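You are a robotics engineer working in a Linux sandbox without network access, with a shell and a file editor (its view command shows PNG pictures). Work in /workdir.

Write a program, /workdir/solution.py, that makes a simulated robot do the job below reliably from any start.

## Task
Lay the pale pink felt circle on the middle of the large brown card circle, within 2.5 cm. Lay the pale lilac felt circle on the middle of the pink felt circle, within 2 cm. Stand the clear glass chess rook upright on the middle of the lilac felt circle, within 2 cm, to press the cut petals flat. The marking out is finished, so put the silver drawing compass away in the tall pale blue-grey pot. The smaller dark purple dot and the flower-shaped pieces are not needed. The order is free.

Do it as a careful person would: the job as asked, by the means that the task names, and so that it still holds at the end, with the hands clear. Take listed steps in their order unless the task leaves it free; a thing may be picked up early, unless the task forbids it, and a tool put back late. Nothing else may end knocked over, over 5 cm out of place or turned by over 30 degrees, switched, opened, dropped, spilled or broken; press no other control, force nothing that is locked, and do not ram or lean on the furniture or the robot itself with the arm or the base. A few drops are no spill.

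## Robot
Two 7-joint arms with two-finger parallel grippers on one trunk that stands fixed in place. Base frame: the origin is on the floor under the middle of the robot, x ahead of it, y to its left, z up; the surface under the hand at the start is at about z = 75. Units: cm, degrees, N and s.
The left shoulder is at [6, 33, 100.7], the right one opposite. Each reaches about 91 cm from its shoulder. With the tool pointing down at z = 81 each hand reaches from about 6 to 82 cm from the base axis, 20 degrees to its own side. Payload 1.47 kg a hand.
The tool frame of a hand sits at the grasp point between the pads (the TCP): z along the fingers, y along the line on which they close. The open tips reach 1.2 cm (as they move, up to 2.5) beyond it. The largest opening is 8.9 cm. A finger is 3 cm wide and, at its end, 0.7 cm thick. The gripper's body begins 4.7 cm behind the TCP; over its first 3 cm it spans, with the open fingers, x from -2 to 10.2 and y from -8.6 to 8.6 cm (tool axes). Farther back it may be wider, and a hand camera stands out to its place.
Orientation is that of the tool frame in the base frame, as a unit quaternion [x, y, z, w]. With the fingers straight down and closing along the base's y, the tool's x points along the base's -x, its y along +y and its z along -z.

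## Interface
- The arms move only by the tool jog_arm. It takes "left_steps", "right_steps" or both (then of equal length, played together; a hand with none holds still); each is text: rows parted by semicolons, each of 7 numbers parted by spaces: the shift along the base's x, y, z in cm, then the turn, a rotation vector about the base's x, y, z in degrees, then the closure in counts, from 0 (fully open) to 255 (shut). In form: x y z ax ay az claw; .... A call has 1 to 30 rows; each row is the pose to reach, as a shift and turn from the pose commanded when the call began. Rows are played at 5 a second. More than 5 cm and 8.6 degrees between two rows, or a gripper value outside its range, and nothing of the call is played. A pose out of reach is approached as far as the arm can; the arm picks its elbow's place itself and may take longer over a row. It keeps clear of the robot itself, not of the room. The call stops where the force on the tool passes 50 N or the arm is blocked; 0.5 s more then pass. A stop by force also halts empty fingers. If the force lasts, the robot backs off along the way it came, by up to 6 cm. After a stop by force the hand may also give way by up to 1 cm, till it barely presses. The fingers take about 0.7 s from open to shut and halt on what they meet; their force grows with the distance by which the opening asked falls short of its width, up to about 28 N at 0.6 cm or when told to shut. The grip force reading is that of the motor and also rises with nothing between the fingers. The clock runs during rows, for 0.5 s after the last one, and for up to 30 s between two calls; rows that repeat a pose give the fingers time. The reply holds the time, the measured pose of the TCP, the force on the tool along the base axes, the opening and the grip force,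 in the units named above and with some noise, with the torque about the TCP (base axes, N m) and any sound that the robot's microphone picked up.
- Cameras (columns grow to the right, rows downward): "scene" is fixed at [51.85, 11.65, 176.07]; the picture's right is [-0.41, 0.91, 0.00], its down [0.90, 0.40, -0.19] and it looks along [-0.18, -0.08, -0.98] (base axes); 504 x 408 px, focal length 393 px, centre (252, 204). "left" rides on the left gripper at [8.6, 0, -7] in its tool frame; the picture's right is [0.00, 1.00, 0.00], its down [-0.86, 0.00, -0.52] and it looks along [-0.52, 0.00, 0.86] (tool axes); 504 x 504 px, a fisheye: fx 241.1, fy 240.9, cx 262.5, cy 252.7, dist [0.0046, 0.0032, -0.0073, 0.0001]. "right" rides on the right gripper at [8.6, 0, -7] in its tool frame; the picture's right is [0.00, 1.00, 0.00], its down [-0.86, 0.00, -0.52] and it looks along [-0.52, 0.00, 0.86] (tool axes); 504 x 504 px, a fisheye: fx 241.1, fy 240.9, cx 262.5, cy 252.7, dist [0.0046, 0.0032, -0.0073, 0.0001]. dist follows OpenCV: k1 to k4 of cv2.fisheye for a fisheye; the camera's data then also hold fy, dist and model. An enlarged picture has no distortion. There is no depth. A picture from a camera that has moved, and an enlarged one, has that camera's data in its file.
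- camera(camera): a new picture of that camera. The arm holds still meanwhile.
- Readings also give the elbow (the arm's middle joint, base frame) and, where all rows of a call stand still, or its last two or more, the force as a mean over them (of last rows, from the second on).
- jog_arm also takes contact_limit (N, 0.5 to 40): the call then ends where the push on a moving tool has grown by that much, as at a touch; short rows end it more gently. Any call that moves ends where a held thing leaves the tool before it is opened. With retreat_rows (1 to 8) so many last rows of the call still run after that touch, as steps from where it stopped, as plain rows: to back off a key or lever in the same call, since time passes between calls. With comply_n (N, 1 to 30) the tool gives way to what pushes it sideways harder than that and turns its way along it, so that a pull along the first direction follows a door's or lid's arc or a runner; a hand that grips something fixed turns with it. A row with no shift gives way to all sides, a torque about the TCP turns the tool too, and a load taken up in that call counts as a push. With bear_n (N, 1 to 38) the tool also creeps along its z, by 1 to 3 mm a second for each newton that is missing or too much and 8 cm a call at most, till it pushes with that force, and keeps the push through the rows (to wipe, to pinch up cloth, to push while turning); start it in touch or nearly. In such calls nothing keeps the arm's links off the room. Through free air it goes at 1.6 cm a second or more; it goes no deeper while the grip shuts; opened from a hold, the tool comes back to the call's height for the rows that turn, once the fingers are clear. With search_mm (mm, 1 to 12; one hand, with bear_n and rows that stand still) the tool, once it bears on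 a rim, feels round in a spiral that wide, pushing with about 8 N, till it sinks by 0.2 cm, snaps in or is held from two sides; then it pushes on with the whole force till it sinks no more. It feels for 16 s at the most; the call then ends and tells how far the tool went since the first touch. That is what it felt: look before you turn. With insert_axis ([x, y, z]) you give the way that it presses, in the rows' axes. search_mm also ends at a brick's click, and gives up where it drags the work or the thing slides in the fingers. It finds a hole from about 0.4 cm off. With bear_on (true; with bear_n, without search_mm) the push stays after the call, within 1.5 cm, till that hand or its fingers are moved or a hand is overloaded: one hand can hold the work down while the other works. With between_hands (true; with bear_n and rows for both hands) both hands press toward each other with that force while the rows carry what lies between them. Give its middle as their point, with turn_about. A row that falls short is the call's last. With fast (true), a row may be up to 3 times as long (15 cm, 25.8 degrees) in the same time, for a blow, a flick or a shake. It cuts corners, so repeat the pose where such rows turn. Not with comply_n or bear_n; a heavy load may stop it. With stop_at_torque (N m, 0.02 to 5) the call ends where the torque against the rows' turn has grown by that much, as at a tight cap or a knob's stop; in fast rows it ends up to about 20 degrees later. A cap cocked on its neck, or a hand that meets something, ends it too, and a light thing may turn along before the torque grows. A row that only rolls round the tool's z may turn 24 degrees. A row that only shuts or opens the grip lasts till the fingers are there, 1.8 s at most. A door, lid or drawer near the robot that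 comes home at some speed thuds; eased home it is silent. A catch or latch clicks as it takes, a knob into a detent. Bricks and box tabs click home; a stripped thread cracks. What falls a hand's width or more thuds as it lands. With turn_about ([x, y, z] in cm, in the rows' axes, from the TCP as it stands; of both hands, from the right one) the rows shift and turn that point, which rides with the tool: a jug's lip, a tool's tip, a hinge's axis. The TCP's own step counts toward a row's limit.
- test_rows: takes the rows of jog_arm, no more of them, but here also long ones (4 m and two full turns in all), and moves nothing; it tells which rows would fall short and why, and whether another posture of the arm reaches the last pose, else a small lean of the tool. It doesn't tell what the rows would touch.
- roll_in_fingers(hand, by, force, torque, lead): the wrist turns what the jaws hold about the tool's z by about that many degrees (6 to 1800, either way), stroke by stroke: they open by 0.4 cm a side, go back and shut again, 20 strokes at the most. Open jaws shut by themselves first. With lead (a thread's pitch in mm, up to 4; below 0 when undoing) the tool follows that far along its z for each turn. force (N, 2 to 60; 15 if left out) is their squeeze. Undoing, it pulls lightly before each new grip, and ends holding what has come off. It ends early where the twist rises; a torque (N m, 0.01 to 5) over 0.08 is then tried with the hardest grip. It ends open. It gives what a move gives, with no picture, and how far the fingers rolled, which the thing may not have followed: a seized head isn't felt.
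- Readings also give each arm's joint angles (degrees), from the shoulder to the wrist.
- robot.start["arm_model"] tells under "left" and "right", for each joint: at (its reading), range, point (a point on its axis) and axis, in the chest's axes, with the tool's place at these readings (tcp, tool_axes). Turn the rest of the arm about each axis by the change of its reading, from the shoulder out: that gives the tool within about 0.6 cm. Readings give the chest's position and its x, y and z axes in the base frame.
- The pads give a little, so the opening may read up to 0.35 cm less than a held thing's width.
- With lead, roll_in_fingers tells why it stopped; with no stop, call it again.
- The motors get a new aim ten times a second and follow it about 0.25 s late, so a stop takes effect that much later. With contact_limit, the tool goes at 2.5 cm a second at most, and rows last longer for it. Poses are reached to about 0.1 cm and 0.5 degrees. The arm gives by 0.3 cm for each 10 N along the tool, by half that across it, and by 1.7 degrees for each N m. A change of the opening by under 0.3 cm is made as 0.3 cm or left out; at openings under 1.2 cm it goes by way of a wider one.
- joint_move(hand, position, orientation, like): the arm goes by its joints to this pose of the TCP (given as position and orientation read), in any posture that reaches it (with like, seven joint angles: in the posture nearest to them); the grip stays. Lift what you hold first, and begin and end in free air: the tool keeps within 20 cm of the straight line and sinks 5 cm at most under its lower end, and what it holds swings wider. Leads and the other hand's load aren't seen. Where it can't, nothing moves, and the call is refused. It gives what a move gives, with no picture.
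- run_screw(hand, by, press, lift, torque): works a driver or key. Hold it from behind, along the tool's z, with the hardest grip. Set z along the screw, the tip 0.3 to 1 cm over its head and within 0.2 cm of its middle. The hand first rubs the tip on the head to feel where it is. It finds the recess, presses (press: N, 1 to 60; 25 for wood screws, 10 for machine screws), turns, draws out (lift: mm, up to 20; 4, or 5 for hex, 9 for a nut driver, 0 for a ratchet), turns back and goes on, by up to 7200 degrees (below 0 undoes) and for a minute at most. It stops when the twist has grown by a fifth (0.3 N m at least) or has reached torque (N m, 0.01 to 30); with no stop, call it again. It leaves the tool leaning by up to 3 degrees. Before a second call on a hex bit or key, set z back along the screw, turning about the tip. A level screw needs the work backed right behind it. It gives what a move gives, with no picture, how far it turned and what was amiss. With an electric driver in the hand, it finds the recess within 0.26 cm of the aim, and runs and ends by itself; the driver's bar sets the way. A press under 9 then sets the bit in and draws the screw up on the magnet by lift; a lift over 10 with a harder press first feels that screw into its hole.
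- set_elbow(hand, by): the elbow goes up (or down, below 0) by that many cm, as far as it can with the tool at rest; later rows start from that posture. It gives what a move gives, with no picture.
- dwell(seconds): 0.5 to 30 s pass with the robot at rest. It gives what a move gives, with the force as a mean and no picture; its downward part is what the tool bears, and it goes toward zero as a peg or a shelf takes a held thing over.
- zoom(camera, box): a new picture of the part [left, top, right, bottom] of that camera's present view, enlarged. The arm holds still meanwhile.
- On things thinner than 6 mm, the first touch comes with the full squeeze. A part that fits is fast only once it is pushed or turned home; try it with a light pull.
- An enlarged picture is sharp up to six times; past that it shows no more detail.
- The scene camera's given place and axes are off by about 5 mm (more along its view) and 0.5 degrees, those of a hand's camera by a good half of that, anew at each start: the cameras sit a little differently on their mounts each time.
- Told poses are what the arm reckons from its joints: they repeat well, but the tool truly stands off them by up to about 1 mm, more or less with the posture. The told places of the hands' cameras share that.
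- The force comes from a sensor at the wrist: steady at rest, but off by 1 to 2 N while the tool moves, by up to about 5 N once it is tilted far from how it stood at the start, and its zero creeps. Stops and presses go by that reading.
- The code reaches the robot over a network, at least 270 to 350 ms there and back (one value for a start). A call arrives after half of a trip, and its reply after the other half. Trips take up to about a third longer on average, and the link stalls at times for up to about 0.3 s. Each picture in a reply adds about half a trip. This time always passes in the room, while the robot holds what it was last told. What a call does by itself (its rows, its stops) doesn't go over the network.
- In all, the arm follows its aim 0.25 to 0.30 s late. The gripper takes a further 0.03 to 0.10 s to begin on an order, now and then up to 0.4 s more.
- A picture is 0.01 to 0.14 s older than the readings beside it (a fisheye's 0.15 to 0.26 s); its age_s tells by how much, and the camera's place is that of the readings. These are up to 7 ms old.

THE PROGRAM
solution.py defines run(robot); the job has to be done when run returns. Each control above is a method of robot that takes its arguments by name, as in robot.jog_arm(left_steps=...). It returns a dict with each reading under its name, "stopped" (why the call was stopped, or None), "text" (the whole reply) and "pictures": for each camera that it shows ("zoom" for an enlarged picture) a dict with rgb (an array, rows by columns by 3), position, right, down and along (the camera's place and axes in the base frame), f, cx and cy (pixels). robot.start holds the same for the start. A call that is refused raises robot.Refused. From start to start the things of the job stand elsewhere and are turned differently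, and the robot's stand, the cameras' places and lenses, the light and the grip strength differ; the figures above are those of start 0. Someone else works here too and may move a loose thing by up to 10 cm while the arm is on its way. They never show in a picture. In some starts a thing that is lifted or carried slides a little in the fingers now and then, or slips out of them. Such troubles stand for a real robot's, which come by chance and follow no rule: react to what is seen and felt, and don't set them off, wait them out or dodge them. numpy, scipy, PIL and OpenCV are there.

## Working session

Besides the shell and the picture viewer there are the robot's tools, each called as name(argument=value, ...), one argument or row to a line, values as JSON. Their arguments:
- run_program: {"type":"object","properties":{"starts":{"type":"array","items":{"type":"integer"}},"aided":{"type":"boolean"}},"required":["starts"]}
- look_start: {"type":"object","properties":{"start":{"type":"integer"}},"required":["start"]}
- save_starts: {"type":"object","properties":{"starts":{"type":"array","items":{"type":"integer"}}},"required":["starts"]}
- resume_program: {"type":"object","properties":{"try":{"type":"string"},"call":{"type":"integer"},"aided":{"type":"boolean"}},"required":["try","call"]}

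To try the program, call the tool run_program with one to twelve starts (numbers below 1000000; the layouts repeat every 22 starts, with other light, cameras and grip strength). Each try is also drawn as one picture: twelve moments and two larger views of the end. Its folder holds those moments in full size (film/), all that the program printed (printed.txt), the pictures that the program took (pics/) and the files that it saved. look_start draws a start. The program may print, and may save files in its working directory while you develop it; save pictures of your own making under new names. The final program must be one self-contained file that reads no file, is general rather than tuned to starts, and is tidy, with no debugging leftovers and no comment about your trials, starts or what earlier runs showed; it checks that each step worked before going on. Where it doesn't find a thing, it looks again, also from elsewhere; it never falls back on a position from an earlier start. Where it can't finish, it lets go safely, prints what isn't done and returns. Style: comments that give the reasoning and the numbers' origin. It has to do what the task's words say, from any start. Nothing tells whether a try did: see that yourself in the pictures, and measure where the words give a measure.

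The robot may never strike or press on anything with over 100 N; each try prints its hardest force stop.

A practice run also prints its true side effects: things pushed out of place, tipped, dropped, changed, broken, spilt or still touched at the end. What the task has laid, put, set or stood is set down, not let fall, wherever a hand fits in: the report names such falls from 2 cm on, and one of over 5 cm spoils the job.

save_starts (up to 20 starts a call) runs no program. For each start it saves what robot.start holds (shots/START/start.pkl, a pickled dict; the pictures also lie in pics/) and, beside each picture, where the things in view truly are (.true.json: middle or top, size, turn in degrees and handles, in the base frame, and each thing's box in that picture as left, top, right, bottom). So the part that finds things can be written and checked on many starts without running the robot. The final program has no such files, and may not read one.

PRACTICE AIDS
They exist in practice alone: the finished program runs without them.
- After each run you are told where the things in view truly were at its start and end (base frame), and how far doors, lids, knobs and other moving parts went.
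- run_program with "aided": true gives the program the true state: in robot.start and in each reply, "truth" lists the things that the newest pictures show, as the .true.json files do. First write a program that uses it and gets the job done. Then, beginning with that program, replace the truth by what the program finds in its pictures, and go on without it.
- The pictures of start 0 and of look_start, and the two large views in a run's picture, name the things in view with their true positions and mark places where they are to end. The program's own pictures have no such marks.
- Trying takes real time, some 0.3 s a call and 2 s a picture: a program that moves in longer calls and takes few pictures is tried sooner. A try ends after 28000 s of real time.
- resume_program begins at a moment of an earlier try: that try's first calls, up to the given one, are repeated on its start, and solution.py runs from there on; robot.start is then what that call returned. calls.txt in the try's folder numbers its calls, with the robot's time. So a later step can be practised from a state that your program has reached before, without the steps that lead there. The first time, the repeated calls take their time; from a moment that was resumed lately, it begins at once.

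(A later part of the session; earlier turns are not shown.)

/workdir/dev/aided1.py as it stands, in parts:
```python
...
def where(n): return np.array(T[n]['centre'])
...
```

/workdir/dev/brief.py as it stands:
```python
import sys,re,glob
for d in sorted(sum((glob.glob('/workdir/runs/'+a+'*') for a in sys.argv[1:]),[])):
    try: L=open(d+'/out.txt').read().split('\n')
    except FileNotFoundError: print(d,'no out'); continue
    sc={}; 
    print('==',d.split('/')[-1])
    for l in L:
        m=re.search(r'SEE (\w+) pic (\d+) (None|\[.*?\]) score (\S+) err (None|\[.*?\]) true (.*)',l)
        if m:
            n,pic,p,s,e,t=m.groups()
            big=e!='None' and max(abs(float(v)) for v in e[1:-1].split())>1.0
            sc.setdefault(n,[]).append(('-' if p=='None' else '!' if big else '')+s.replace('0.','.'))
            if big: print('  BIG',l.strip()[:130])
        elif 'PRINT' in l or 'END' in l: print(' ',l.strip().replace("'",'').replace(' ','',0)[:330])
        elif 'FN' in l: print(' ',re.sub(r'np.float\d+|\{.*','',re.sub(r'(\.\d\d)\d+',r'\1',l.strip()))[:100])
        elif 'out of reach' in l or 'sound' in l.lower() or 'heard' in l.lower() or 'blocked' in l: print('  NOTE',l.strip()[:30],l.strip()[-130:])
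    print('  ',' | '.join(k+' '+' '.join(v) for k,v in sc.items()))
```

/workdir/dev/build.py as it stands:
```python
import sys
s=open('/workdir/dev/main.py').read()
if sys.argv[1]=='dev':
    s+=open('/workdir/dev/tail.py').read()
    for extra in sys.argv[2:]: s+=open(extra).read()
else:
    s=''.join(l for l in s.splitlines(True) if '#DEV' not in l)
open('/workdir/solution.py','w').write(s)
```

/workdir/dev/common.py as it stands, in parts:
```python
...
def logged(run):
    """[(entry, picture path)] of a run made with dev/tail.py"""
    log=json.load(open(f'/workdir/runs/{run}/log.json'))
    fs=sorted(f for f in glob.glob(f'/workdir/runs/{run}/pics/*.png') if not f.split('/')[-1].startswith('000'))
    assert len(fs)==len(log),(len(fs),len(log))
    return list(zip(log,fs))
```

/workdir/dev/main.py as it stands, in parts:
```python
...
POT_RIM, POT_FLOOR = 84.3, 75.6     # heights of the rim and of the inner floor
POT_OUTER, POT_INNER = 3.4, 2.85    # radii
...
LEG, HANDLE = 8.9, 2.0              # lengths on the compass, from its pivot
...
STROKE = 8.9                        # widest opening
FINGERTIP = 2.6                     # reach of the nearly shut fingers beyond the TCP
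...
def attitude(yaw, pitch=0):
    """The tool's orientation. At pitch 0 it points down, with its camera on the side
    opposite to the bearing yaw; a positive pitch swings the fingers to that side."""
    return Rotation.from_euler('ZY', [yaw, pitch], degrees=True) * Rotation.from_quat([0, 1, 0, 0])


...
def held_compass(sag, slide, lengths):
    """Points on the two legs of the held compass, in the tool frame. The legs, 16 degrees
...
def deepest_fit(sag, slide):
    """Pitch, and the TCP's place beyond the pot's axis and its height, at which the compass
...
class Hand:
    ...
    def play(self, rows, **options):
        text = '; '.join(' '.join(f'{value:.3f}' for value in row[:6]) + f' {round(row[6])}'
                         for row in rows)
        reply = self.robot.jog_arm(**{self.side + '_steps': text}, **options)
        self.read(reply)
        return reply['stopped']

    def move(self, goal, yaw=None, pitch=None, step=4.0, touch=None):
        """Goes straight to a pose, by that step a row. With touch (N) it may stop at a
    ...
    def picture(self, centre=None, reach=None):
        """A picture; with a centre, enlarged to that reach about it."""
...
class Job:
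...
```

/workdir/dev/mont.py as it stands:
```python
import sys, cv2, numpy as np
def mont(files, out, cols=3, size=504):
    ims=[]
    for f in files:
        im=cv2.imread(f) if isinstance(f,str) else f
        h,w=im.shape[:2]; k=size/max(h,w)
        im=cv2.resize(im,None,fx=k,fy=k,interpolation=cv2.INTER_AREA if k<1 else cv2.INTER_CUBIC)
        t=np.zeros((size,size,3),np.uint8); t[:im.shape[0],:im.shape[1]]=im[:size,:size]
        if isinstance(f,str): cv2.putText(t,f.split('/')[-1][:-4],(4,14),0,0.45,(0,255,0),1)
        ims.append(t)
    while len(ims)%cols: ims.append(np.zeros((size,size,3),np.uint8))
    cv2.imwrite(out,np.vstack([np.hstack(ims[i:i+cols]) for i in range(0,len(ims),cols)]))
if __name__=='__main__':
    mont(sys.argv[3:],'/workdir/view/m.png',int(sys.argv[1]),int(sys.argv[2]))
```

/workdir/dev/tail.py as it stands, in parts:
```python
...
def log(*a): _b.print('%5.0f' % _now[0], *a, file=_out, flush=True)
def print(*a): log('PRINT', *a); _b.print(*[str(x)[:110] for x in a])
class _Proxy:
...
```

run_program(
  starts=[1017,1009,7,1005],
  aided=true,
)

```text
start 1017: the program ran to its end; ended at 318 s after 161 calls; force stops 0; side effects: none; picture: runs/016_start1017/film.png
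truly, at the start (base frame, cm): pink felt circle middle [40.0, -7.5, 75.1], its own corners [[37.9, -5.4, 75.1], [37.9, -9.6, 75.1], [42.1, -9.6, 75.1], [42.1, -5.4, 75.1]], 100% lying open; large card circle middle [59.0, -6.0, 75.0], its own corners [[53.3, -0.3, 75.0], [53.3, -11.7, 75.0], [64.7, -11.7, 75.0], [64.7, -0.3, 75.0]], 100% lying open; lilac felt circle middle [40.0, -14.5, 75.1], its own corners [[37.9, -12.4, 75.1], [37.9, -16.6, 75.1], [42.1, -16.6, 75.1], [42.1, -12.4, 75.1]], 100% lying open; glass chess rook middle [41.8, 16.0, 77.8], turned -115.0 degrees; drawing compass middle [36.7, 2.3, 75.4], turned -90.0 degrees; pencil pot middle [69.0, 26.0, 79.7], turned -90.0 degrees; small white felt dot middle [46.5, -8.5, 75.1], its own corners [[45.1, -7.1, 75.1], [45.1, -9.9, 75.1], [47.9, -9.9, 75.1], [47.9, -7.1, 75.1]], 100% lying open; glue gun switch middle [40.0, -38.0, 87.6], slid to 0.0 (shut 0.0, open 1.2); light felt leaf middle [46.5, -17.1, 75.1], its own corners [[45.2, -14.6, 75.1], [45.8, -18.4, 75.1], [47.8, -19.5, 75.1], [47.2, -15.6, 75.1]], 100% lying open; coral felt flower middle [38.8, -21.8, 75.1], its own corners [[37.1, -19.5, 75.1], [36.0, -22.7, 75.1], [41.6, -22.7, 75.1], [40.5, -19.5, 75.1]], 100% lying open; small purple felt dot middle [32.0, -21.0, 75.1], its own corners [[30.6, -19.6, 75.1], [30.6, -22.4, 75.1], [33.4, -22.4, 75.1], [33.4, -19.6, 75.1]], 100% lying open; compass leg middle [33.2, 1.2, 75.3], turned to 48.1 degrees (shut 8.0, open 90.0); glue gun trigger middle [40.0, -36.2, 82.1], slid to -0.0 (shut 0.0, open 1.2); pink felt flower middle [33.0, -27.0, 75.1], its own corners [[31.3, -24.7, 75.1], [30.2, -27.9, 75.1], [35.8, -27.9, 75.1], [34.7, -24.7, 75.1]], 100% lying open; dark felt leaf middle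 [51.2, -21.6, 75.1], its own corners [[48.5, -20.2, 75.1], [49.6, -22.3, 75.1], [53.5, -22.8, 75.1], [52.4, -20.7, 75.1]], 100% lying open; cordless glue gun middle [40.0, -35.9, 81.1], turned -90.0 degrees
truly, at the end (base frame, cm): pink felt circle middle [58.5, -6.2, 75.3], its own corners [[56.2, -4.4, 75.6], [56.5, -8.5, 75.3], [60.7, -8.1, 75.6], [60.4, -3.9, 75.2]], 100% lying open; large card circle middle [58.6, -6.1, 75.0], its own corners [[52.8, -0.4, 75.0], [52.9, -11.9, 75.0], [64.3, -11.8, 75.0], [64.3, -0.4, 75.0]], 100% lying open; lilac felt circle middle [58.7, -6.1, 75.5], its own corners [[56.5, -4.2, 75.9], [56.6, -8.3, 75.5], [60.8, -8.1, 75.8], [60.7, -3.9, 75.4]], 100% lying open; glass chess rook middle [58.8, -6.1, 77.9], turned -115.0 degrees; drawing compass middle [71.8, 26.5, 80.8], turned 131.0 degrees; pencil pot middle [69.0, 26.0, 79.7], turned -90.0 degrees; glue gun switch middle [40.0, -38.0, 87.6], slid to 0.0 (shut 0.0, open 1.2); glue stick middle [40.0, -44.6, 85.7], slid to 0.0 (shut 0.0, open 6.8); cordless glue gun middle [40.0, -35.9, 81.1], turned -90.0 degrees; work light switch middle [40.6, -66.4, 98.4], turned to 14.0 degrees (shut -14.0, open 14.0); lilac felt sheet middle [41.4, 36.4, 75.4], its own corners [[31.8, 47.4, 75.3], [29.7, 25.8, 75.1], [50.6, 23.3, 75.4], [49.8, 49.8, 75.4]], 100% lying open; pink felt sheet middle [42.2, 47.8, 75.4], its own corners [[30.8, 56.0, 75.1], [29.6, 42.8, 75.1], [49.0, 35.4, 75.5], [52.0, 62.1, 75.2]], 100% lying open; pink felt flower middle [33.0, -27.0, 75.1], its own corners [[31.3, -24.7, 75.1], [30.2, -27.9, 75.1], [35.8, -27.9, 75.1], [34.7, -24.7, 75.1]], 100% lying open; small purple felt dot middle [32.0, -21.0, 75.1], its own corners [[30.6, -19.6, 75.1], [30.6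, -22.4, 75.1], [33.4, -22.4, 75.1], [33.4, -19.6, 75.1]], 100% lying open; coral felt flower middle [38.8, -21.8, 75.1], its own corners [[37.1, -19.5, 75.1], [36.0, -22.7, 75.1], [41.6, -22.7, 75.1], [40.5, -19.5, 75.1]], 100% lying open; cutting mat middle [49.6, 30.6, 75.1], turned -90.0 degrees
truly, parts that move: glue gun switch slides from 0 (shut) to 12 (open) mm: 0 at the start, 0 to 0 on the way, 0 at the end; compass leg turns from 8 (shut) to 90 (open) degrees: 48.1 at the start, 10.2 to 48.1 on the way, 10.2 at the end; glue gun trigger slides from 0 (shut) to 12 (open) mm: -0 at the start, -0 to -0 on the way, -0 at the end; glue stick slides from 0 (shut) to 68 (open) mm: 0 at the start, 0 to 0 on the way, 0 at the end; work light switch turns from -14 (shut) to 14 (open) degrees: 14 at the start, 14 to 14 on the way, 14 at the end
Done: the stack is built, and the compass is in the pot.

start 1009: the program ran to its end; ended at 344 s after 174 calls; force stops 0; side effects: none; picture: runs/016_start1009/film.png
truly, at the start (base frame, cm): pink felt circle middle [35.0, -7.5, 75.1], its own corners [[32.9, -5.4, 75.1], [32.9, -9.6, 75.1], [37.1, -9.6, 75.1], [37.1, -5.4, 75.1]], 100% lying open; large card circle middle [54.0, -6.0, 75.0], its own corners [[48.3, -0.3, 75.0], [48.3, -11.7, 75.0], [59.7, -11.7, 75.0], [59.7, -0.3, 75.0]], 100% lying open; lilac felt circle middle [35.0, -14.5, 75.1], its own corners [[32.9, -12.4, 75.1], [32.9, -16.6, 75.1], [37.1, -16.6, 75.1], [37.1, -12.4, 75.1]], 100% lying open; glass chess rook middle [34.9, 19.1, 77.8], turned 159.0 degrees; drawing compass middle [35.1, -2.0, 75.4], turned -9.0 degrees; pencil pot middle [64.0, 26.0, 79.7], turned -90.0 degrees; cutting mat middle [44.6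, 30.6, 75.1], turned -90.0 degrees; medium card circle middle [50.5, 24.3, 75.3], its own corners [[48.3, 26.5, 75.3], [48.3, 22.2, 75.3], [52.7, 22.2, 75.3], [52.7, 26.5, 75.3]], 100% lying open; compass leg middle [35.6, -5.6, 75.4], turned to 48.1 degrees (shut 8.0, open 90.0); small white felt dot middle [41.5, -8.5, 75.1], its own corners [[40.1, -7.1, 75.1], [40.1, -9.9, 75.1], [42.9, -9.9, 75.1], [42.9, -7.1, 75.1]], 100% lying open; lilac felt sheet middle [36.4, 36.4, 75.4], its own corners [[26.8, 47.4, 75.3], [24.7, 25.8, 75.1], [45.6, 23.3, 75.4], [44.8, 49.8, 75.4]], 100% lying open; short pencil middle [49.5, 34.5, 75.7], turned -78.0 degrees; small card circle middle [54.6, 18.9, 75.3], its own corners [[53.2, 20.3, 75.3], [53.2, 17.5, 75.3], [55.9, 17.5, 75.3], [56.0, 20.3, 75.3]], 100% lying open; light felt leaf middle [41.5, -17.1, 75.1], its own corners [[40.2, -14.6, 75.1], [40.8, -18.4, 75.1], [42.8, -19.5, 75.1], [42.2, -15.6, 75.1]], 100% lying open; glue gun switch middle [35.0, -38.0, 87.6], slid to 0.0 (shut 0.0, open 1.2); wooden stuffing stick middle [58.5, 15.2, 75.9], turned -108.0 degrees
truly, at the end (base frame, cm): pink felt circle middle [53.7, -6.7, 75.3], its own corners [[51.0, -5.5, 75.4], [52.5, -9.4, 75.4], [56.4, -7.8, 75.6], [54.9, -4.0, 75.4]], 100% lying open; large card circle middle [54.0, -6.3, 75.0], its own corners [[48.4, -0.6, 75.0], [48.2, -12.0, 75.0], [59.7, -12.1, 75.0], [59.8, -0.7, 75.0]], 100% lying open; lilac felt circle middle [53.3, -6.7, 75.5], its own corners [[51.1, -4.8, 76.0], [51.3, -8.9, 75.5], [55.5, -8.6, 75.7], [55.2, -4.5, 75.6]], 100% lying open; glass chess rook middle [53.3, -6.9, 77.9], turned 159.0 degrees; drawing compass middle [65.5, 27.4, 80.6], turned -35.0 degrees; pencil pot middle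 [64.0, 26.0, 79.7], turned -90.0 degrees; glue gun switch middle [35.0, -38.0, 87.6], slid to 0.0 (shut 0.0, open 1.2); glue stick middle [35.0, -44.6, 85.7], slid to 0.0 (shut 0.0, open 6.8); cordless glue gun middle [35.0, -35.9, 81.1], turned -90.0 degrees; work light switch middle [35.6, -66.4, 98.4], turned to 14.0 degrees (shut -14.0, open 14.0); lilac felt sheet middle [36.4, 36.4, 75.4], its own corners [[26.8, 47.4, 75.3], [24.7, 25.8, 75.1], [45.6, 23.3, 75.4], [44.8, 49.8, 75.4]], 100% lying open; pink felt sheet middle [37.2, 47.8, 75.4], its own corners [[25.8, 56.0, 75.1], [24.6, 42.8, 75.1], [44.0, 35.4, 75.5], [47.0, 62.1, 75.2]], 100% lying open; pink felt flower middle [28.0, -27.0, 75.1], its own corners [[26.3, -24.7, 75.1], [25.2, -27.9, 75.1], [30.8, -27.9, 75.1], [29.7, -24.7, 75.1]], 100% lying open; cutting mat middle [44.6, 30.6, 75.1], turned -90.0 degrees; chalk pencil middle [48.0, -48.0, 75.4], turned -76.0 degrees; short pencil middle [49.5, 34.5, 75.7], turned -78.0 degrees
truly, parts that move: compass leg turns from 8 (shut) to 90 (open) degrees: 48.1 at the start, 15.8 to 48.1 on the way, 15.8 at the end; glue gun switch slides from 0 (shut) to 12 (open) mm: 0 at the start, 0 to 0 on the way, 0 at the end; glue stick slides from 0 (shut) to 68 (open) mm: 0 at the start, 0 to 0 on the way, 0 at the end; glue gun trigger slides from 0 (shut) to 12 (open) mm: -0 at the start, -0 to -0 on the way, -0 at the end; work light switch turns from -14 (shut) to 14 (open) degrees: 14 at the start, 14 to 14 on the way, 14 at the end
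Done: the stack is built, and the compass is in the pot.

start 7: the program ran to its end; ended at 322 s after 165 calls; force stops 0; side effects: none; picture: runs/016_start7/film.png
truly, at the start (base frame, cm): pink felt circle middle [35.0, -22.5, 75.1], its own corners [[32.9, -20.4, 75.1], [32.9, -24.6, 75.1], [37.1, -24.6, 75.1], [37.1, -20.4, 75.1]], 100% lying open; large card circle middle [54.0, -21.0, 75.0], its own corners [[48.3, -15.3, 75.0], [48.3, -26.7, 75.0], [59.7, -26.7, 75.0], [59.7, -15.3, 75.0]], 100% lying open; lilac felt circle middle [35.0, -29.5, 75.1], its own corners [[32.9, -27.4, 75.1], [32.9, -31.6, 75.1], [37.1, -31.6, 75.1], [37.1, -27.4, 75.1]], 100% lying open; glass chess rook middle [32.2, -4.4, 77.8], turned 159.0 degrees; drawing compass middle [36.8, -11.6, 75.4], turned 177.0 degrees; pencil pot middle [64.4, 19.2, 79.7], turned 91.0 degrees; small white felt dot middle [41.5, -23.5, 75.1], its own corners [[40.1, -22.1, 75.1], [40.1, -24.9, 75.1], [42.9, -24.9, 75.1], [42.9, -22.1, 75.1]], 100% lying open; glue gun switch middle [35.0, -53.0, 87.6], slid to 0.0 (shut 0.0, open 1.2); light felt leaf middle [41.5, -32.1, 75.1], its own corners [[40.2, -29.6, 75.1], [40.8, -33.4, 75.1], [42.8, -34.5, 75.1], [42.2, -30.6, 75.1]], 100% lying open; coral felt flower middle [33.8, -36.8, 75.1], its own corners [[32.1, -34.5, 75.1], [31.0, -37.7, 75.1], [36.6, -37.7, 75.1], [35.5, -34.5, 75.1]], 100% lying open; dark felt leaf middle [46.2, -36.6, 75.1], its own corners [[43.5, -35.2, 75.1], [44.6, -37.3, 75.1], [48.5, -37.8, 75.1], [47.4, -35.7, 75.1]], 100% lying open; glue gun trigger middle [35.0, -51.2, 82.1], slid to -0.0 (shut 0.0, open 1.2); small purple felt dot middle [27.0, -36.0, 75.1], its own corners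 [[25.6, -34.6, 75.1], [25.6, -37.4, 75.1], [28.4, -37.4, 75.1], [28.4, -34.6, 75.1]], 100% lying open; compass leg middle [35.9, -8.1, 75.5], turned to 48.1 degrees (shut 8.0, open 90.0); cordless glue gun middle [35.0, -50.9, 81.1], turned -90.0 degrees; pink felt flower middle [28.0, -42.0, 75.1], its own corners [[26.3, -39.7, 75.1], [25.2, -42.9, 75.1], [30.7, -42.9, 75.1], [29.7, -39.7, 75.1]], 100% lying open
truly, at the end (base frame, cm): pink felt circle middle [53.6, -21.1, 75.3], its own corners [[51.4, -19.2, 75.6], [51.5, -23.3, 75.4], [55.7, -23.1, 75.5], [55.6, -19.0, 75.4]], 100% lying open; large card circle middle [53.9, -21.1, 75.0], its own corners [[48.2, -15.4, 75.0], [48.1, -26.8, 75.0], [59.6, -26.9, 75.0], [59.6, -15.4, 75.0]], 100% lying open; lilac felt circle middle [53.6, -21.1, 75.5], its own corners [[51.4, -19.2, 75.9], [51.5, -23.2, 75.6], [55.7, -23.0, 75.7], [55.6, -19.1, 75.8]], 100% lying open; glass chess rook middle [53.6, -21.2, 77.9], turned 157.0 degrees; drawing compass middle [66.5, 19.2, 80.6], turned -71.0 degrees; pencil pot middle [64.4, 19.2, 79.7], turned 91.0 degrees; glue gun switch middle [35.0, -53.0, 87.6], slid to 0.0 (shut 0.0, open 1.2); cordless glue gun middle [35.0, -50.9, 81.1], turned -90.0 degrees; glue stick middle [35.0, -59.6, 85.7], slid to 0.0 (shut 0.0, open 6.8); coral felt flower middle [33.8, -36.8, 75.1], its own corners [[32.1, -34.5, 75.1], [31.0, -37.7, 75.1], [36.6, -37.7, 75.1], [35.5, -34.5, 75.1]], 100% lying open; pink felt flower middle [28.0, -42.0, 75.1], its own corners [[26.3, -39.7, 75.1], [25.2, -42.9, 75.1], [30.7, -42.9, 75.1], [29.7, -39.7, 75.1]], 100% lying open; small purple felt dot middle [27.0, -36.0, 75.1], its own corners [[25.6, -34.6, 75.1], [25.6, -37.4, 75.1], [28.4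, -37.4, 75.1], [28.4, -34.6, 75.1]], 100% lying open; pink felt sheet middle [37.2, 32.8, 75.4], its own corners [[25.8, 41.0, 75.1], [24.6, 27.8, 75.1], [44.0, 20.4, 75.5], [47.0, 47.1, 75.2]], 100% lying open; light felt leaf middle [41.5, -32.1, 75.1], its own corners [[40.2, -29.6, 75.1], [40.8, -33.4, 75.1], [42.8, -34.5, 75.1], [42.2, -30.6, 75.1]], 100% lying open; dark felt leaf middle [46.2, -36.6, 75.1], its own corners [[43.5, -35.2, 75.1], [44.6, -37.3, 75.1], [48.5, -37.8, 75.1], [47.4, -35.7, 75.1]], 100% lying open; blue felt offcut middle [42.1, 51.1, 75.1], its own corners [[32.7, 46.6, 75.1], [30.5, 41.8, 75.1], [48.6, 43.7, 75.1], [49.7, 69.1, 75.1]], 100% lying open
truly, parts that move: glue gun switch slides from 0 (shut) to 12 (open) mm: 0 at the start, 0 to 0 on the way, 0 at the end; glue gun trigger slides from 0 (shut) to 12 (open) mm: -0 at the start, -0 to -0 on the way, -0 at the end; compass leg turns from 8 (shut) to 90 (open) degrees: 48.1 at the start, 11.7 to 48.1 on the way, 11.7 at the end; doll ear turns from -60 (shut) to 60 (open) degrees: 0.1 at the start, 0.1 to 0.1 on the way, 0.1 at the end; glue stick slides from 0 (shut) to 68 (open) mm: 0 at the start, 0 to 0 on the way, 0 at the end; doll leg turns from -12 (shut) to 85 (open) degrees: -0 at the start, -0 to -0 on the way, -0 at the end
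Done: the stack is built, and the compass is in the pot.

start 1005: the program ran to its end; ended at 302 s after 154 calls; force stops 0; side effects: none; picture: runs/016_start1005/film.png
truly, at the start (base frame, cm): pink felt circle middle [40.0, -17.5, 75.1], its own corners [[37.9, -15.4, 75.1], [37.9, -19.6, 75.1], [42.1, -19.6, 75.1], [42.1, -15.4, 75.1]], 100% lying open; large card circle middle [59.0, -16.0, 75.0], its own corners [[53.3, -10.3, 75.0], [53.3, -21.7, 75.0], [64.7, -21.7, 75.0], [64.7, -10.3, 75.0]], 100% lying open; lilac felt circle middle [40.0, -24.5, 75.1], its own corners [[37.9, -22.4, 75.1], [37.9, -26.6, 75.1], [42.1, -26.6, 75.1], [42.1, -22.4, 75.1]], 100% lying open; glass chess rook middle [44.1, 4.6, 77.8], turned -12.0 degrees; drawing compass middle [41.8, -8.3, 75.4], turned 13.0 degrees; pencil pot middle [69.0, 16.0, 79.7], turned -90.0 degrees; lilac felt sheet middle [41.4, 26.4, 75.4], its own corners [[31.8, 37.4, 75.3], [29.7, 15.8, 75.1], [50.6, 13.3, 75.4], [49.8, 39.8, 75.4]], 100% lying open; cutting mat middle [49.6, 20.6, 75.1], turned -90.0 degrees; medium card circle middle [55.5, 14.3, 75.3], its own corners [[53.3, 16.5, 75.3], [53.3, 12.2, 75.3], [57.7, 12.2, 75.3], [57.7, 16.5, 75.3]], 100% lying open; compass leg middle [43.6, -11.5, 75.4], turned to 48.1 degrees (shut 8.0, open 90.0); small white felt dot middle [46.5, -18.5, 75.1], its own corners [[45.1, -17.1, 75.1], [45.1, -19.9, 75.1], [47.9, -19.9, 75.1], [47.9, -17.1, 75.1]], 100% lying open; short pencil middle [54.5, 24.5, 75.7], turned -78.0 degrees; small purple felt dot middle [32.0, -31.0, 75.1], its own corners [[30.6, -29.6, 75.1], [30.6, -32.4, 75.1], [33.4, -32.4, 75.1], [33.4, -29.6, 75.1]], 100% lying open; glue gun switch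 middle [40.0, -48.0, 87.6], slid to 0.0 (shut 0.0, open 1.2); coral felt flower middle [38.8, -31.8, 75.1], its own corners [[37.1, -29.5, 75.1], [36.0, -32.7, 75.1], [41.6, -32.7, 75.1], [40.5, -29.5, 75.1]], 100% lying open; light felt leaf middle [46.5, -27.0, 75.1], its own corners [[45.2, -24.5, 75.1], [45.8, -28.4, 75.1], [47.8, -29.5, 75.1], [47.2, -25.6, 75.1]], 100% lying open
truly, at the end (base frame, cm): pink felt circle middle [58.6, -16.7, 75.3], its own corners [[56.3, -14.9, 75.4], [56.6, -18.9, 75.5], [60.9, -18.5, 75.7], [60.5, -14.5, 75.2]], 100% lying open; large card circle middle [58.7, -16.3, 75.0], its own corners [[53.0, -10.5, 75.0], [52.9, -22.0, 75.0], [64.4, -22.0, 75.0], [64.4, -10.6, 75.0]], 100% lying open; lilac felt circle middle [58.6, -16.6, 75.5], its own corners [[56.3, -14.7, 75.7], [56.6, -18.8, 75.7], [60.8, -18.4, 75.9], [60.5, -14.4, 75.4]], 100% lying open; glass chess rook middle [58.6, -16.5, 77.9], turned -14.0 degrees; drawing compass middle [71.8, 16.4, 80.8], turned -106.0 degrees; pencil pot middle [69.0, 16.0, 79.7], turned -90.0 degrees; glue gun switch middle [40.0, -48.0, 87.6], slid to 0.0 (shut 0.0, open 1.2); glue stick middle [40.0, -54.6, 85.7], slid to 0.0 (shut 0.0, open 6.8); cordless glue gun middle [40.0, -45.9, 81.1], turned -90.0 degrees; pink felt flower middle [33.0, -37.0, 75.1], its own corners [[31.3, -34.7, 75.1], [30.2, -37.9, 75.1], [35.8, -37.9, 75.1], [34.7, -34.7, 75.1]], 100% lying open; pink felt sheet middle [42.2, 37.8, 75.4], its own corners [[30.7, 46.0, 75.1], [29.6, 32.8, 75.1], [49.0, 25.4, 75.5], [52.0, 52.1, 75.2]], 100% lying open; small purple felt dot middle [32.0, -31.0, 75.1], its own corners [[30.6, -29.6, 75.1], [30.6, -32.4, 75.1], [33.4, -32.4, 75.1], [33.4, -29.6, 75.1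]], 100% lying open; coral felt flower middle [38.8, -31.8, 75.1], its own corners [[37.1, -29.5, 75.1], [36.0, -32.7, 75.1], [41.6, -32.7, 75.1], [40.5, -29.5, 75.1]], 100% lying open; lilac felt sheet middle [41.4, 26.4, 75.4], its own corners [[31.8, 37.4, 75.3], [29.7, 15.8, 75.1], [50.6, 13.3, 75.4], [49.8, 39.8, 75.4]], 100% lying open; light felt leaf middle [46.5, -27.0, 75.1], its own corners [[45.2, -24.5, 75.1], [45.8, -28.4, 75.1], [47.8, -29.5, 75.1], [47.2, -25.6, 75.1]], 100% lying open; dark felt leaf middle [51.2, -31.6, 75.1], its own corners [[48.5, -30.2, 75.1], [49.6, -32.3, 75.1], [53.5, -32.8, 75.1], [52.4, -30.7, 75.1]], 100% lying open
truly, parts that move: compass leg turns from 8 (shut) to 90 (open) degrees: 48.1 at the start, 15.8 to 48.1 on the way, 15.8 at the end; glue gun switch slides from 0 (shut) to 12 (open) mm: 0 at the start, 0 to 0 on the way, 0 at the end; doll leg turns from -12 (shut) to 85 (open) degrees: -0 at the start, -0 to -0 on the way, -0 at the end; glue gun trigger slides from 0 (shut) to 12 (open) mm: -0 at the start, -0 to -0 on the way, -0 at the end; glue stick slides from 0 (shut) to 68 (open) mm: 0 at the start, 0 to 0 on the way, 0 at the end
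Done: the stack is built, and the compass is in the pot.
```

```bash
cd /workdir; sed -i "s/elif 'PRINT' in l or 'END' in l:/elif 'PRINT' in l and 'Done' not in l:/; s/elif 'FN' in l: print/elif 'FN' in l and 'deepest' not in l and 'False 0.0 ' not in l: print/" dev/brief.py; python3 dev/brief.py 016 | cut -c1-420; python3 dev/build.py final; cp solution.py dev/final_v1.py
```

```text
== 016_start1005
  0 FN see_held_compass ((-1.5), (0.75)) ((1.03), (1.11e-16)) 
  0 FN pot_is_filled True 0.07 
   pink .93 .92 .93 .91 .89 .82 .92 .93 .94 .96 .96 -.18 -.20 | pot .85 .72 .76 | compass .78 .71 .68 | card .86 .60 .85 .84 .85 | lilac .88 .90 .93 .91 .93 .91 | rook .39 .51 .47 .84
== 016_start1009
  0 FN see_held_compass ((1.5), (0.25)) ((1.04), (0.15)) 
  0 FN pot_is_filled True 0.17 
   pink .87 .87 .84 .91 .89 .90 .89 .89 .87 .93 .84 -.17 -.24 | pot .79 .71 .74 | compass .76 .73 .73 | card .85 .74 .81 .82 .82 | lilac .80 .81 .81 .90 .87 .89 | rook -.26 -.29 -.24 .38 .55 -.10 .68 .62 .65 .89
== 016_start1017
  0 FN see_held_compass ((4.5), (0.0)) ((0.94), (-0.14)) 
  0 FN pot_is_filled True 0.05 
   pink .94 .93 .93 .91 .93 .86 .88 .92 .88 .90 .92 .88 .50 -.40 | pot .79 .77 .75 | compass .61 .66 .65 | card .88 .94 .64 .86 .88 .87 | lilac .80 .70 .77 .61 .68 .82 | rook -.29 .53 .55 .45 .92
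== 016_start7
  0 FN see_held_compass ((-1.5), (-0.25)) ((1.02), (-0.14)) 
  0 FN pot_is_filled True 0.15 
   pink .93 .93 .92 .93 .94 .94 .94 .91 .92 .93 .98 .98 -.14 -.15 | pot .74 .76 .75 .70 | compass .73 .73 .69 | card .84 .89 .66 .81 .82 .84 | lilac .88 .89 .90 .91 .93 .93 | rook -.13 -.18 .48 .51 .48 .76
```

View /workdir/runs/016_start1009/film.png

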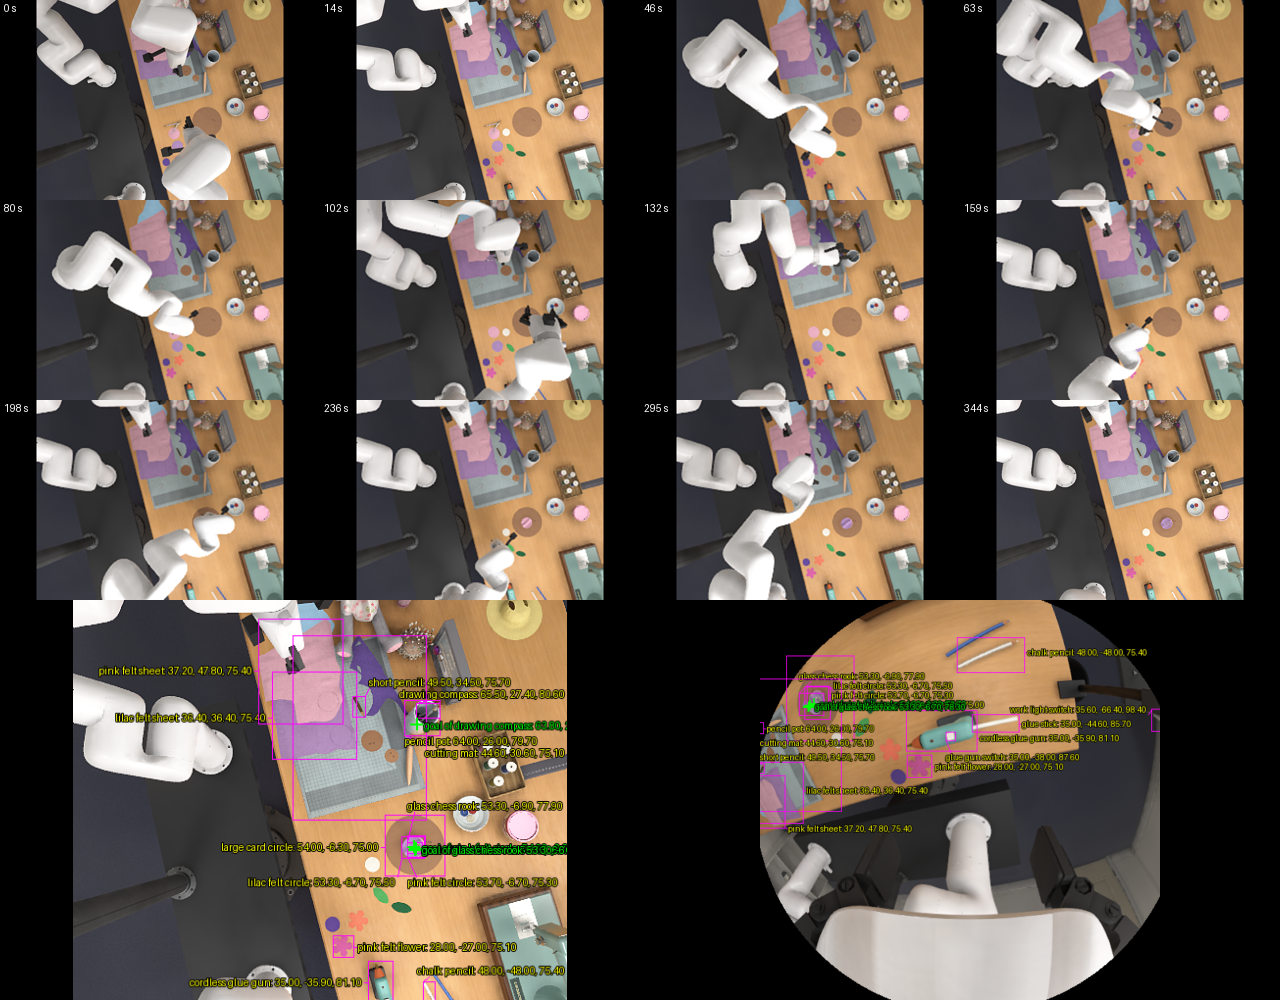

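```bash
cd /workdir/dev; python3 - <<'EOF'
from common import *; from mont import mont
import main as M
ims=[]
for r in ('016_start1017','016_start1005','016_start1009','016_start7'):
    L=[(e,f) for e,f in logged(r) if e['tag']=='pot_is_filled']
    e,f=L[-1]; ims.append(f); T=e['truth']; print(T['drawing compass'],T.get('compass leg'),T['pencil pot'])
mont(ims,'/workdir/view/m.png',4,330)
EOF
grep -A8 "FN deepest" ../runs/016_start1017/out.txt | cut -c1-170
```

```text
{'name': 'drawing compass', 'centre': [71.8, 26.5, 80.8], 'size': [10.5, 2.5, 0.9], 'yaw': 131.0, 'tilt': 93, 'foot_top_z': [75.4, 86.1]} {'name': 'compass leg', 'centre': [70.6, 26.3, 80.3], 'moves': 'turns', 'axis': [-0.09, 0.99, -0.05], 'pivot': [71.5, 26.6, 84.3], 'now': 10.2, 'shut_open': [8.0, 90.0]} {'name': 'pencil pot', 'centre': [69.0, 26.0, 79.7], 'size': [6.8, 6.8, 9.0], 'yaw': -90.0, 'tilt': 3, 'foot_top_z': [75.0, 84.3]}
{'name': 'drawing compass', 'centre': [71.8, 16.4, 80.8], 'size': [10.5, 2.5, 0.9], 'yaw': -106.0, 'tilt': 84, 'foot_top_z': [75.4, 86.1]} {'name': 'compass leg', 'centre': [70.4, 15.5, 80.2], 'moves': 'turns', 'axis': [-0.52, 0.85, 0.11], 'pivot': [71.5, 15.7, 84.2], 'now': 15.8, 'shut_open': [8.0, 90.0]} {'name': 'pencil pot', 'centre': [69.0, 16.0, 79.7], 'size': [6.8, 6.8, 9.0], 'yaw': -90.0, 'tilt': 3, 'foot_top_z': [75.0, 84.3]}
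{'name': 'drawing compass', 'centre': [65.5, 27.4, 80.6], 'size': [10.5, 2.5, 0.9], 'yaw': -35.0, 'tilt': 70, 'foot_top_z': [75.4, 85.8]} {'name': 'compass leg', 'centre': [65.0, 25.8, 80.1], 'moves': 'turns', 'axis': [-0.92, 0.2, 0.35], 'pivot': [66.5, 26.5, 83.8], 'now': 15.8, 'shut_open': [8.0, 90.0]} {'name': 'pencil pot', 'centre': [64.0, 26.0, 79.7], 'size': [6.8, 6.8, 9.0], 'yaw': -90.0, 'tilt': 3, 'foot_top_z': [75.0, 84.3]}
{'name': 'drawing compass', 'centre': [66.5, 19.2, 80.6], 'size': [10.5, 2.5, 0.9], 'yaw': -71.0, 'tilt': 74, 'foot_top_z': [75.4, 85.9]} {'name': 'compass leg', 'centre': [65.3, 18.6, 80.1], 'moves': 'turns', 'axis': [-0.48, 0.83, 0.28], 'pivot': [66.7, 18.1, 84.0], 'now': 11.7, 'shut_open': [8.0, 90.0]} {'name': 'pencil pot', 'centre': [64.4, 19.2, 79.7], 'size': [6.8, 6.8, 9.0], 'yaw': 91.0, 'tilt': 3, 'foot_top_z': [75.0, 84.3]}
    0 FN deepest_fit (69, np.float64(-0.6000000000000192), np.float64(85.59999999999985)) (np.float32(0.9487889), np.float64(-0.1499999999999999)) {'centre': [70.3, 26.9,
  119    #53 l [69.4 26.  94.6] o 1.2 F [-1.2, -0.8, 0.0] J [7.0, -46.7, -15.2] ez 124.31   
  124    #54 l [68.5 26.2 86. ] o 1.2 F [-1.0, -1.0, 0.6] J [3.7, -58.2, -16.5] ez 119.09 {'contact_limit': 2}  
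  125    #55 l [68.4 26.1 85.6] o 1.2 F [-1.1, -1.2, 0.3] J [3.6, -58.9, -16.6] ez 118.68 {'contact_limit': 2}  
  128    #56 l [68.4 26.1 85.5] o 2.04 F [-1.4, -1.1, 0.4] J [3.7, -58.9, -16.8] ez 118.71   
  131    #57 l [62.8 26.7 90.6] o 2.04 F [-1.3, -0.7, 0.5] J [4.5, -59.1, -13.1] ez 124.2   
  135    #58 r [ 32.  -39.9 108. ] o 8.88 F [0.2, 0.2, 0.3] J [10.2, 88.8, -12.2] ez 125.58   
  137    #59 l [62.8 26.8 98. ] o 2.04 F [-1.5, -1.1, 0.6] J [4.6, -46.6, -8.1] ez 128.19   
  139    #60 l [65.3 26.4 94.7] o 8.88 F [-0.8, -0.5, 0.1] J [9.6, 19.6, -6.6] ez 128.79   
```

View /workdir/view/m.png

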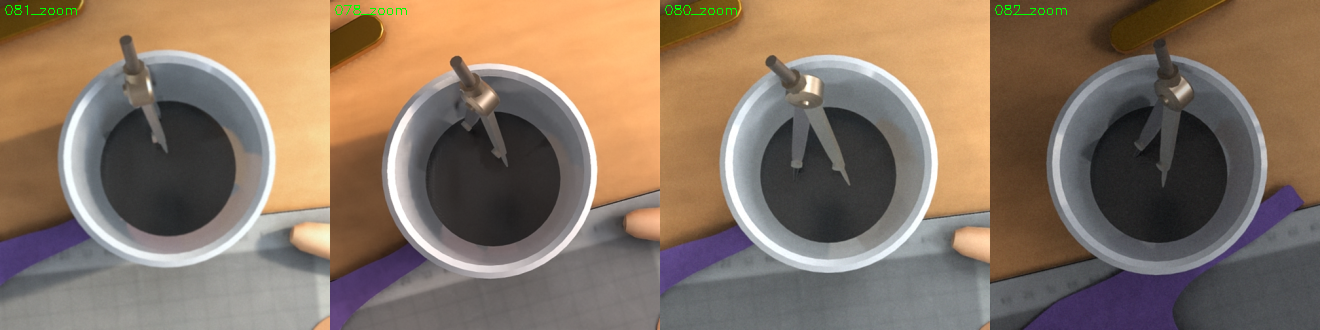

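```bash
cd /workdir; cat > dev/x2.py <<'EOF'

def run(robot):
    robot=_Proxy(robot); job=Job(robot); h=job.left; h.claw=255
    def state(tag):
        job.right.picture(np.array([69,26,86.]),7)
        a,b=_T['drawing compass'],_T.get('compass leg',{})
        log('X',tag,a['centre'],a['tilt'],a['foot_top_z'],'leg',b.get('centre'),'pivot',b.get('pivot'),b.get('axis'))
    state('held')
    h.claw=255*(1-2.0/STROKE); h.play([[0]*6+[h.claw]]*3)
    state('open')
    h.move(h.position + [0, 0, 3] - h.turn.apply([0, 0, 6]), step=1)
    state('away')
EOF
python3 dev/build.py dev dev/x2.py
```

```text
(no output)
```

resume_program(
  try="016_start1017",
  call=55,
  aided=true,
)

```text
start 1017: the program ran to its end; ended at 133 s after 8 calls; force stops 0; side effects: none; picture: runs/017_start1017/film.png
truly, at the start (base frame, cm): pink felt circle middle [40.0, -7.5, 75.1], its own corners [[37.9, -5.4, 75.1], [37.9, -9.6, 75.1], [42.1, -9.6, 75.1], [42.1, -5.4, 75.1]], 100% lying open; large card circle middle [59.0, -6.0, 75.0], its own corners [[53.3, -0.3, 75.0], [53.3, -11.7, 75.0], [64.7, -11.7, 75.0], [64.7, -0.3, 75.0]], 100% lying open; lilac felt circle middle [40.0, -14.5, 75.1], its own corners [[37.9, -12.4, 75.1], [37.9, -16.6, 75.1], [42.1, -16.6, 75.1], [42.1, -12.4, 75.1]], 100% lying open; glass chess rook middle [41.8, 16.0, 77.8], turned -115.0 degrees; drawing compass middle [36.7, 2.3, 75.4], turned -90.0 degrees; pencil pot middle [69.0, 26.0, 79.7], turned -90.0 degrees; small white felt dot middle [46.5, -8.5, 75.1], its own corners [[45.1, -7.1, 75.1], [45.1, -9.9, 75.1], [47.9, -9.9, 75.1], [47.9, -7.1, 75.1]], 100% lying open; glue gun switch middle [40.0, -38.0, 87.6], slid to 0.0 (shut 0.0, open 1.2); light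 felt leaf middle [46.5, -17.1, 75.1], its own corners [[45.2, -14.6, 75.1], [45.8, -18.4, 75.1], [47.8, -19.5, 75.1], [47.2, -15.6, 75.1]], 100% lying open; coral felt flower middle [38.8, -21.8, 75.1], its own corners [[37.1, -19.5, 75.1], [36.0, -22.7, 75.1], [41.6, -22.7, 75.1], [40.5, -19.5, 75.1]], 100% lying open; small purple felt dot middle [32.0, -21.0, 75.1], its own corners [[30.6, -19.6, 75.1], [30.6, -22.4, 75.1], [33.4, -22.4, 75.1], [33.4, -19.6, 75.1]], 100% lying open; compass leg middle [33.2, 1.2, 75.3], turned to 48.1 degrees (shut 8.0, open 90.0); glue gun trigger middle [40.0, -36.2, 82.1], slid to -0.0 (shut 0.0, open 1.2); pink felt flower middle [33.0, -27.0, 75.1], its own corners [[31.3, -24.7, 75.1], [30.2, -27.9, 75.1], [35.8, -27.9, 75.1], [34.7, -24.7, 75.1]], 100% lying open; dark felt leaf middle [51.2, -21.6, 75.1], its own corners [[48.5, -20.2, 75.1], [49.6, -22.3, 75.1], [53.5, -22.8, 75.1], [52.4, -20.7, 75.1]], 100% lying open; cordless glue gun middle [40.0, -35.9, 81.1], turned -90.0 degrees
truly, at the end (base frame, cm): pink felt circle middle [40.0, -7.5, 75.1], its own corners [[37.9, -5.4, 75.1], [37.9, -9.6, 75.1], [42.1, -9.6, 75.1], [42.1, -5.4, 75.1]], 100% lying open; large card circle middle [59.0, -6.0, 75.0], its own corners [[53.3, -0.3, 75.0], [53.3, -11.7, 75.0], [64.7, -11.7, 75.0], [64.7, -0.3, 75.0]], 100% lying open; lilac felt circle middle [40.0, -14.5, 75.1], its own corners [[37.9, -12.4, 75.1], [37.9, -16.6, 75.1], [42.1, -16.6, 75.1], [42.1, -12.4, 75.1]], 100% lying open; glass chess rook middle [41.8, 16.0, 77.8], turned -115.0 degrees; drawing compass middle [71.7, 26.7, 80.7], turned -79.0 degrees; pencil pot middle [69.0, 26.0, 79.7], turned -90.0 degrees; compass leg middle [70.4, 26.3, 80.3],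 turned to 10.4 degrees (shut 8.0, open 90.0); medium card circle middle [55.5, 24.3, 75.3], its own corners [[53.3, 26.5, 75.3], [53.3, 22.2, 75.3], [57.7, 22.2, 75.3], [57.7, 26.5, 75.3]], 100% lying open; small card circle middle [59.6, 18.9, 75.3], its own corners [[58.2, 20.3, 75.3], [58.2, 17.5, 75.3], [60.9, 17.5, 75.3], [61.0, 20.3, 75.3]], 100% lying open; wooden stuffing stick middle [63.5, 15.2, 75.9], turned -108.0 degrees; short pencil middle [54.5, 34.5, 75.7], turned -78.0 degrees; brass pattern weight middle [76.0, 31.9, 75.4], turned -76.0 degrees; cutting mat middle [49.6, 30.6, 75.1], turned -90.0 degrees; purple felt offcut middle [60.8, 41.9, 75.4], its own corners [[57.3, 52.5, 75.4], [55.8, 31.7, 75.4], [67.6, 28.6, 75.7], [60.2, 55.0, 75.3]], 100% lying open; framed magnet board middle [80.5, 37.9, 81.4], turned -90.0 degrees; glass-head pin middle [73.7, 45.3, 78.5], turned -90.0 degrees
truly, parts that move: glue gun switch slides from 0 (shut) to 12 (open) mm: 0 at the start, 0 to 0 on the way, 0 at the end; compass leg turns from 8 (shut) to 90 (open) degrees: 48.1 at the start, 10.4 to 48.1 on the way, 10.4 at the end; glue gun trigger slides from 0 (shut) to 12 (open) mm: -0 at the start, -0 to -0 on the way, -0 at the end; glue stick slides from 0 (shut) to 68 (open) mm: 0 at the start, 0 to 0 on the way, 0 at the end
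```

```bash
cd /workdir; grep " X " runs/017_start1017/out.txt; python3 dev/mont.py 3 400 $(ls runs/017_start1017/pics/*zoom.png | tail -3)
```

```text
    0 X held [69.8, 26.8, 82.4] 76 [77.1, 87.8] leg [69.6, 25.7, 81.7] pivot [70.6, 25.8, 85.7] [-0.96, 0.11, 0.25]
    0 X open [71.7, 26.7, 80.7] 89 [75.4, 86.0] leg [70.4, 26.3, 80.3] pivot [71.5, 26.5, 84.2] [-0.23, 0.97, 0.02]
    0 X away [71.7, 26.7, 80.7] 89 [75.4, 86.0] leg [70.4, 26.3, 80.3] pivot [71.5, 26.5, 84.2] [-0.23, 0.97, 0.02]
```

View /workdir/view/m.png

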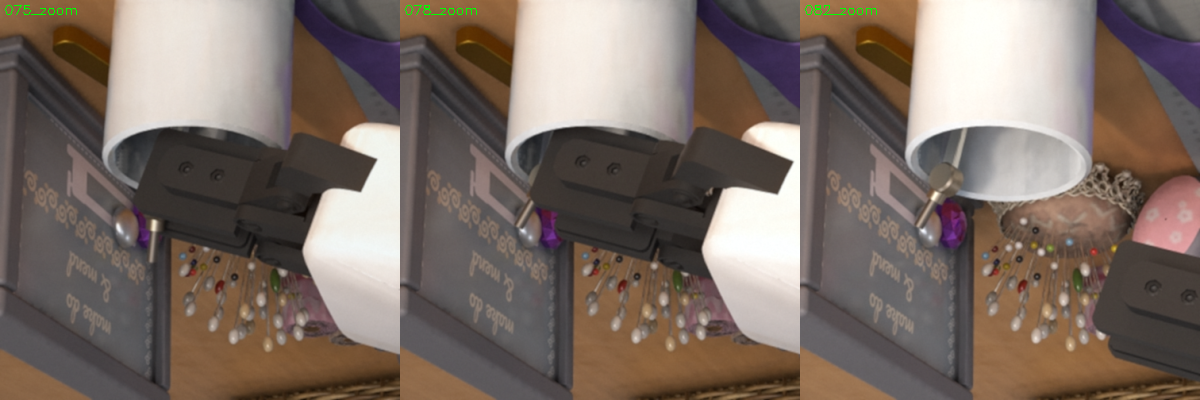

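```bash
cd /workdir/dev; python3 - <<'EOF'
import main as M, numpy as np
from main import *
for sag,slide in((0,0),(4.5,0),(14,0.3)):
    legs = held_compass(sag, slide, np.linspace(0, LEG, 19))[0]
    edge = [(-1.5, 1.7, z) for z in np.linspace(-4.7, FINGERTIP, 19)]
    end = [(x, 1.7, FINGERTIP) for x in np.linspace(-1.5, 1.5, 9)]
    points = np.vstack([legs, edge, end, [(-2.2, 5, -4.7), (-2.2, 5, -12)]])
    beyond, height = np.meshgrid(np.arange(-6, 4, 0.1), np.arange(83, 97, 0.1))
    for pitch in range(45, 76, 3):
        x, y, z = attitude(180, pitch).apply(points).T
        x, z = x + beyond[..., None], z + height[..., None]
        clear = (z > POT_RIM + 0.2) | (np.hypot(x, y) < POT_INNER - 0.4)
        tip = z[..., len(legs) - 1]
        cost = np.where(clear.all(-1), np.maximum(tip, POT_FLOOR + 0.3), np.inf)+0.02*x[...,18]
        b=np.unravel_index(cost.argmin(),cost.shape)
        print(sag,pitch,'tip z %.1f x %.1f pivot x %.1f'%(tip[b],x[b][18],x[b][0]),end=' | ')
    print(); print(deepest_fit(sag,slide))
EOF
grep -h "FN deepest" ../runs/01[36]*/out.txt | sed 's/np.float[0-9]*//g' | cut -c20-220 | sed -E 's/(\.[0-9])[0-9]+/\1/g'
```

```text
0 45 tip z 80.0 x -2.0 pivot x 4.3 | 0 48 tip z 79.7 x -2.0 pivot x 3.9 | 0 51 tip z 79.5 x -2.0 pivot x 3.6 | 0 54 tip z 79.2 x -2.1 pivot x 3.1 | 0 57 tip z 79.0 x -2.1 pivot x 2.8 | 0 60 tip z 78.8 x -2.0 pivot x 2.4 | 0 63 tip z 77.9 x -2.1 pivot x 1.9 | 0 66 tip z 77.1 x -2.0 pivot x 1.7 | 0 69 tip z 77.0 x -1.6 pivot x 1.6 | 0 72 tip z 77.0 x -1.2 pivot x 1.6 | 0 75 tip z 77.0 x -0.8 pivot x 1.5 | 
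(69, np.float64(-0.6000000000000192), np.float64(85.59999999999985))
4.5 45 tip z 79.5 x -2.1 pivot x 3.7 | 4.5 48 tip z 79.3 x -2.1 pivot x 3.3 | 4.5 51 tip z 79.1 x -2.1 pivot x 3.0 | 4.5 54 tip z 78.9 x -2.0 pivot x 2.6 | 4.5 57 tip z 78.0 x -2.1 pivot x 2.2 | 4.5 60 tip z 77.2 x -2.0 pivot x 1.8 | 4.5 63 tip z 76.8 x -2.1 pivot x 1.3 | 4.5 66 tip z 76.8 x -1.3 pivot x 1.7 | 4.5 69 tip z 76.8 x -0.9 pivot x 1.6 | 4.5 72 tip z 76.9 x -0.5 pivot x 1.6 | 4.5 75 tip z 76.9 x -0.1 pivot x 1.5 | 
(69, np.float64(-0.6000000000000192), np.float64(85.59999999999985))
14 45 tip z 78.1 x -2.1 pivot x 2.5 | 14 48 tip z 77.4 x -2.1 pivot x 2.1 | 14 51 tip z 76.9 x -2.1 pivot x 1.7 | 14 54 tip z 76.1 x -2.0 pivot x 1.3 | 14 57 tip z 76.0 x -1.6 pivot x 1.3 | 14 60 tip z 76.0 x -1.2 pivot x 1.2 | 14 63 tip z 76.1 x -0.7 pivot x 1.3 | 14 66 tip z 76.1 x 0.1 pivot x 1.6 | 14 69 tip z 76.2 x 0.5 pivot x 1.5 | 14 72 tip z 76.3 x 1.0 pivot x 1.6 | 14 75 tip z 76.4 x 1.3 pivot x 1.5 | 
(60, np.float64(-0.8000000000000185), np.float64(85.49999999999986))
t (69, (-0.6), (85.5)) ((1.0), (0.1)) {'centre': [70.0, 16.8, 92.9], 'tilt': 65, 'foot_top_z': [87.8, 98.0]}
t (69, (-0.6), (85.5)) ((0.7), (1.1e-16)) {'centre': [65.5, 11.4, 92.9], 'tilt': 66, 'foot_top_z': [87.8, 98.0]}
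t (75, (-0.7), (85.6)) ((0.9), (0.6)) {'centre': [64.9, 22.0, 92.6], 'tilt': 65, 'foot_top_z': [87.5, 97.7]}
t (75, (-0.7), (85.6)) ((1.0), (1.1e-16)) {'centre': [70.1, 16.8, 92.9], 'tilt': 66, 'foot_top_z': [87.8, 98.1]}
t (69, (-0.6), (85.5)) ((1.0), (0.1)) {'centre': [65.1, 26.8, 93.1], 'tilt': 66, 'foot_top_z': [88.0, 98.2]}
t (69, (-0.6), (85.5)) ((0.9), (-0.1)) {'centre': [70.3, 26.9, 93.1], 'tilt': 71, 'foot_top_z': [87.8, 98.3]}
t (69, (-0.6), (85.5)) ((1.0), (-0.1)) {'centre': [65.7, 19.9, 93.4], 'tilt': 65, 'foot_top_z': [88.3, 98.5]}
```

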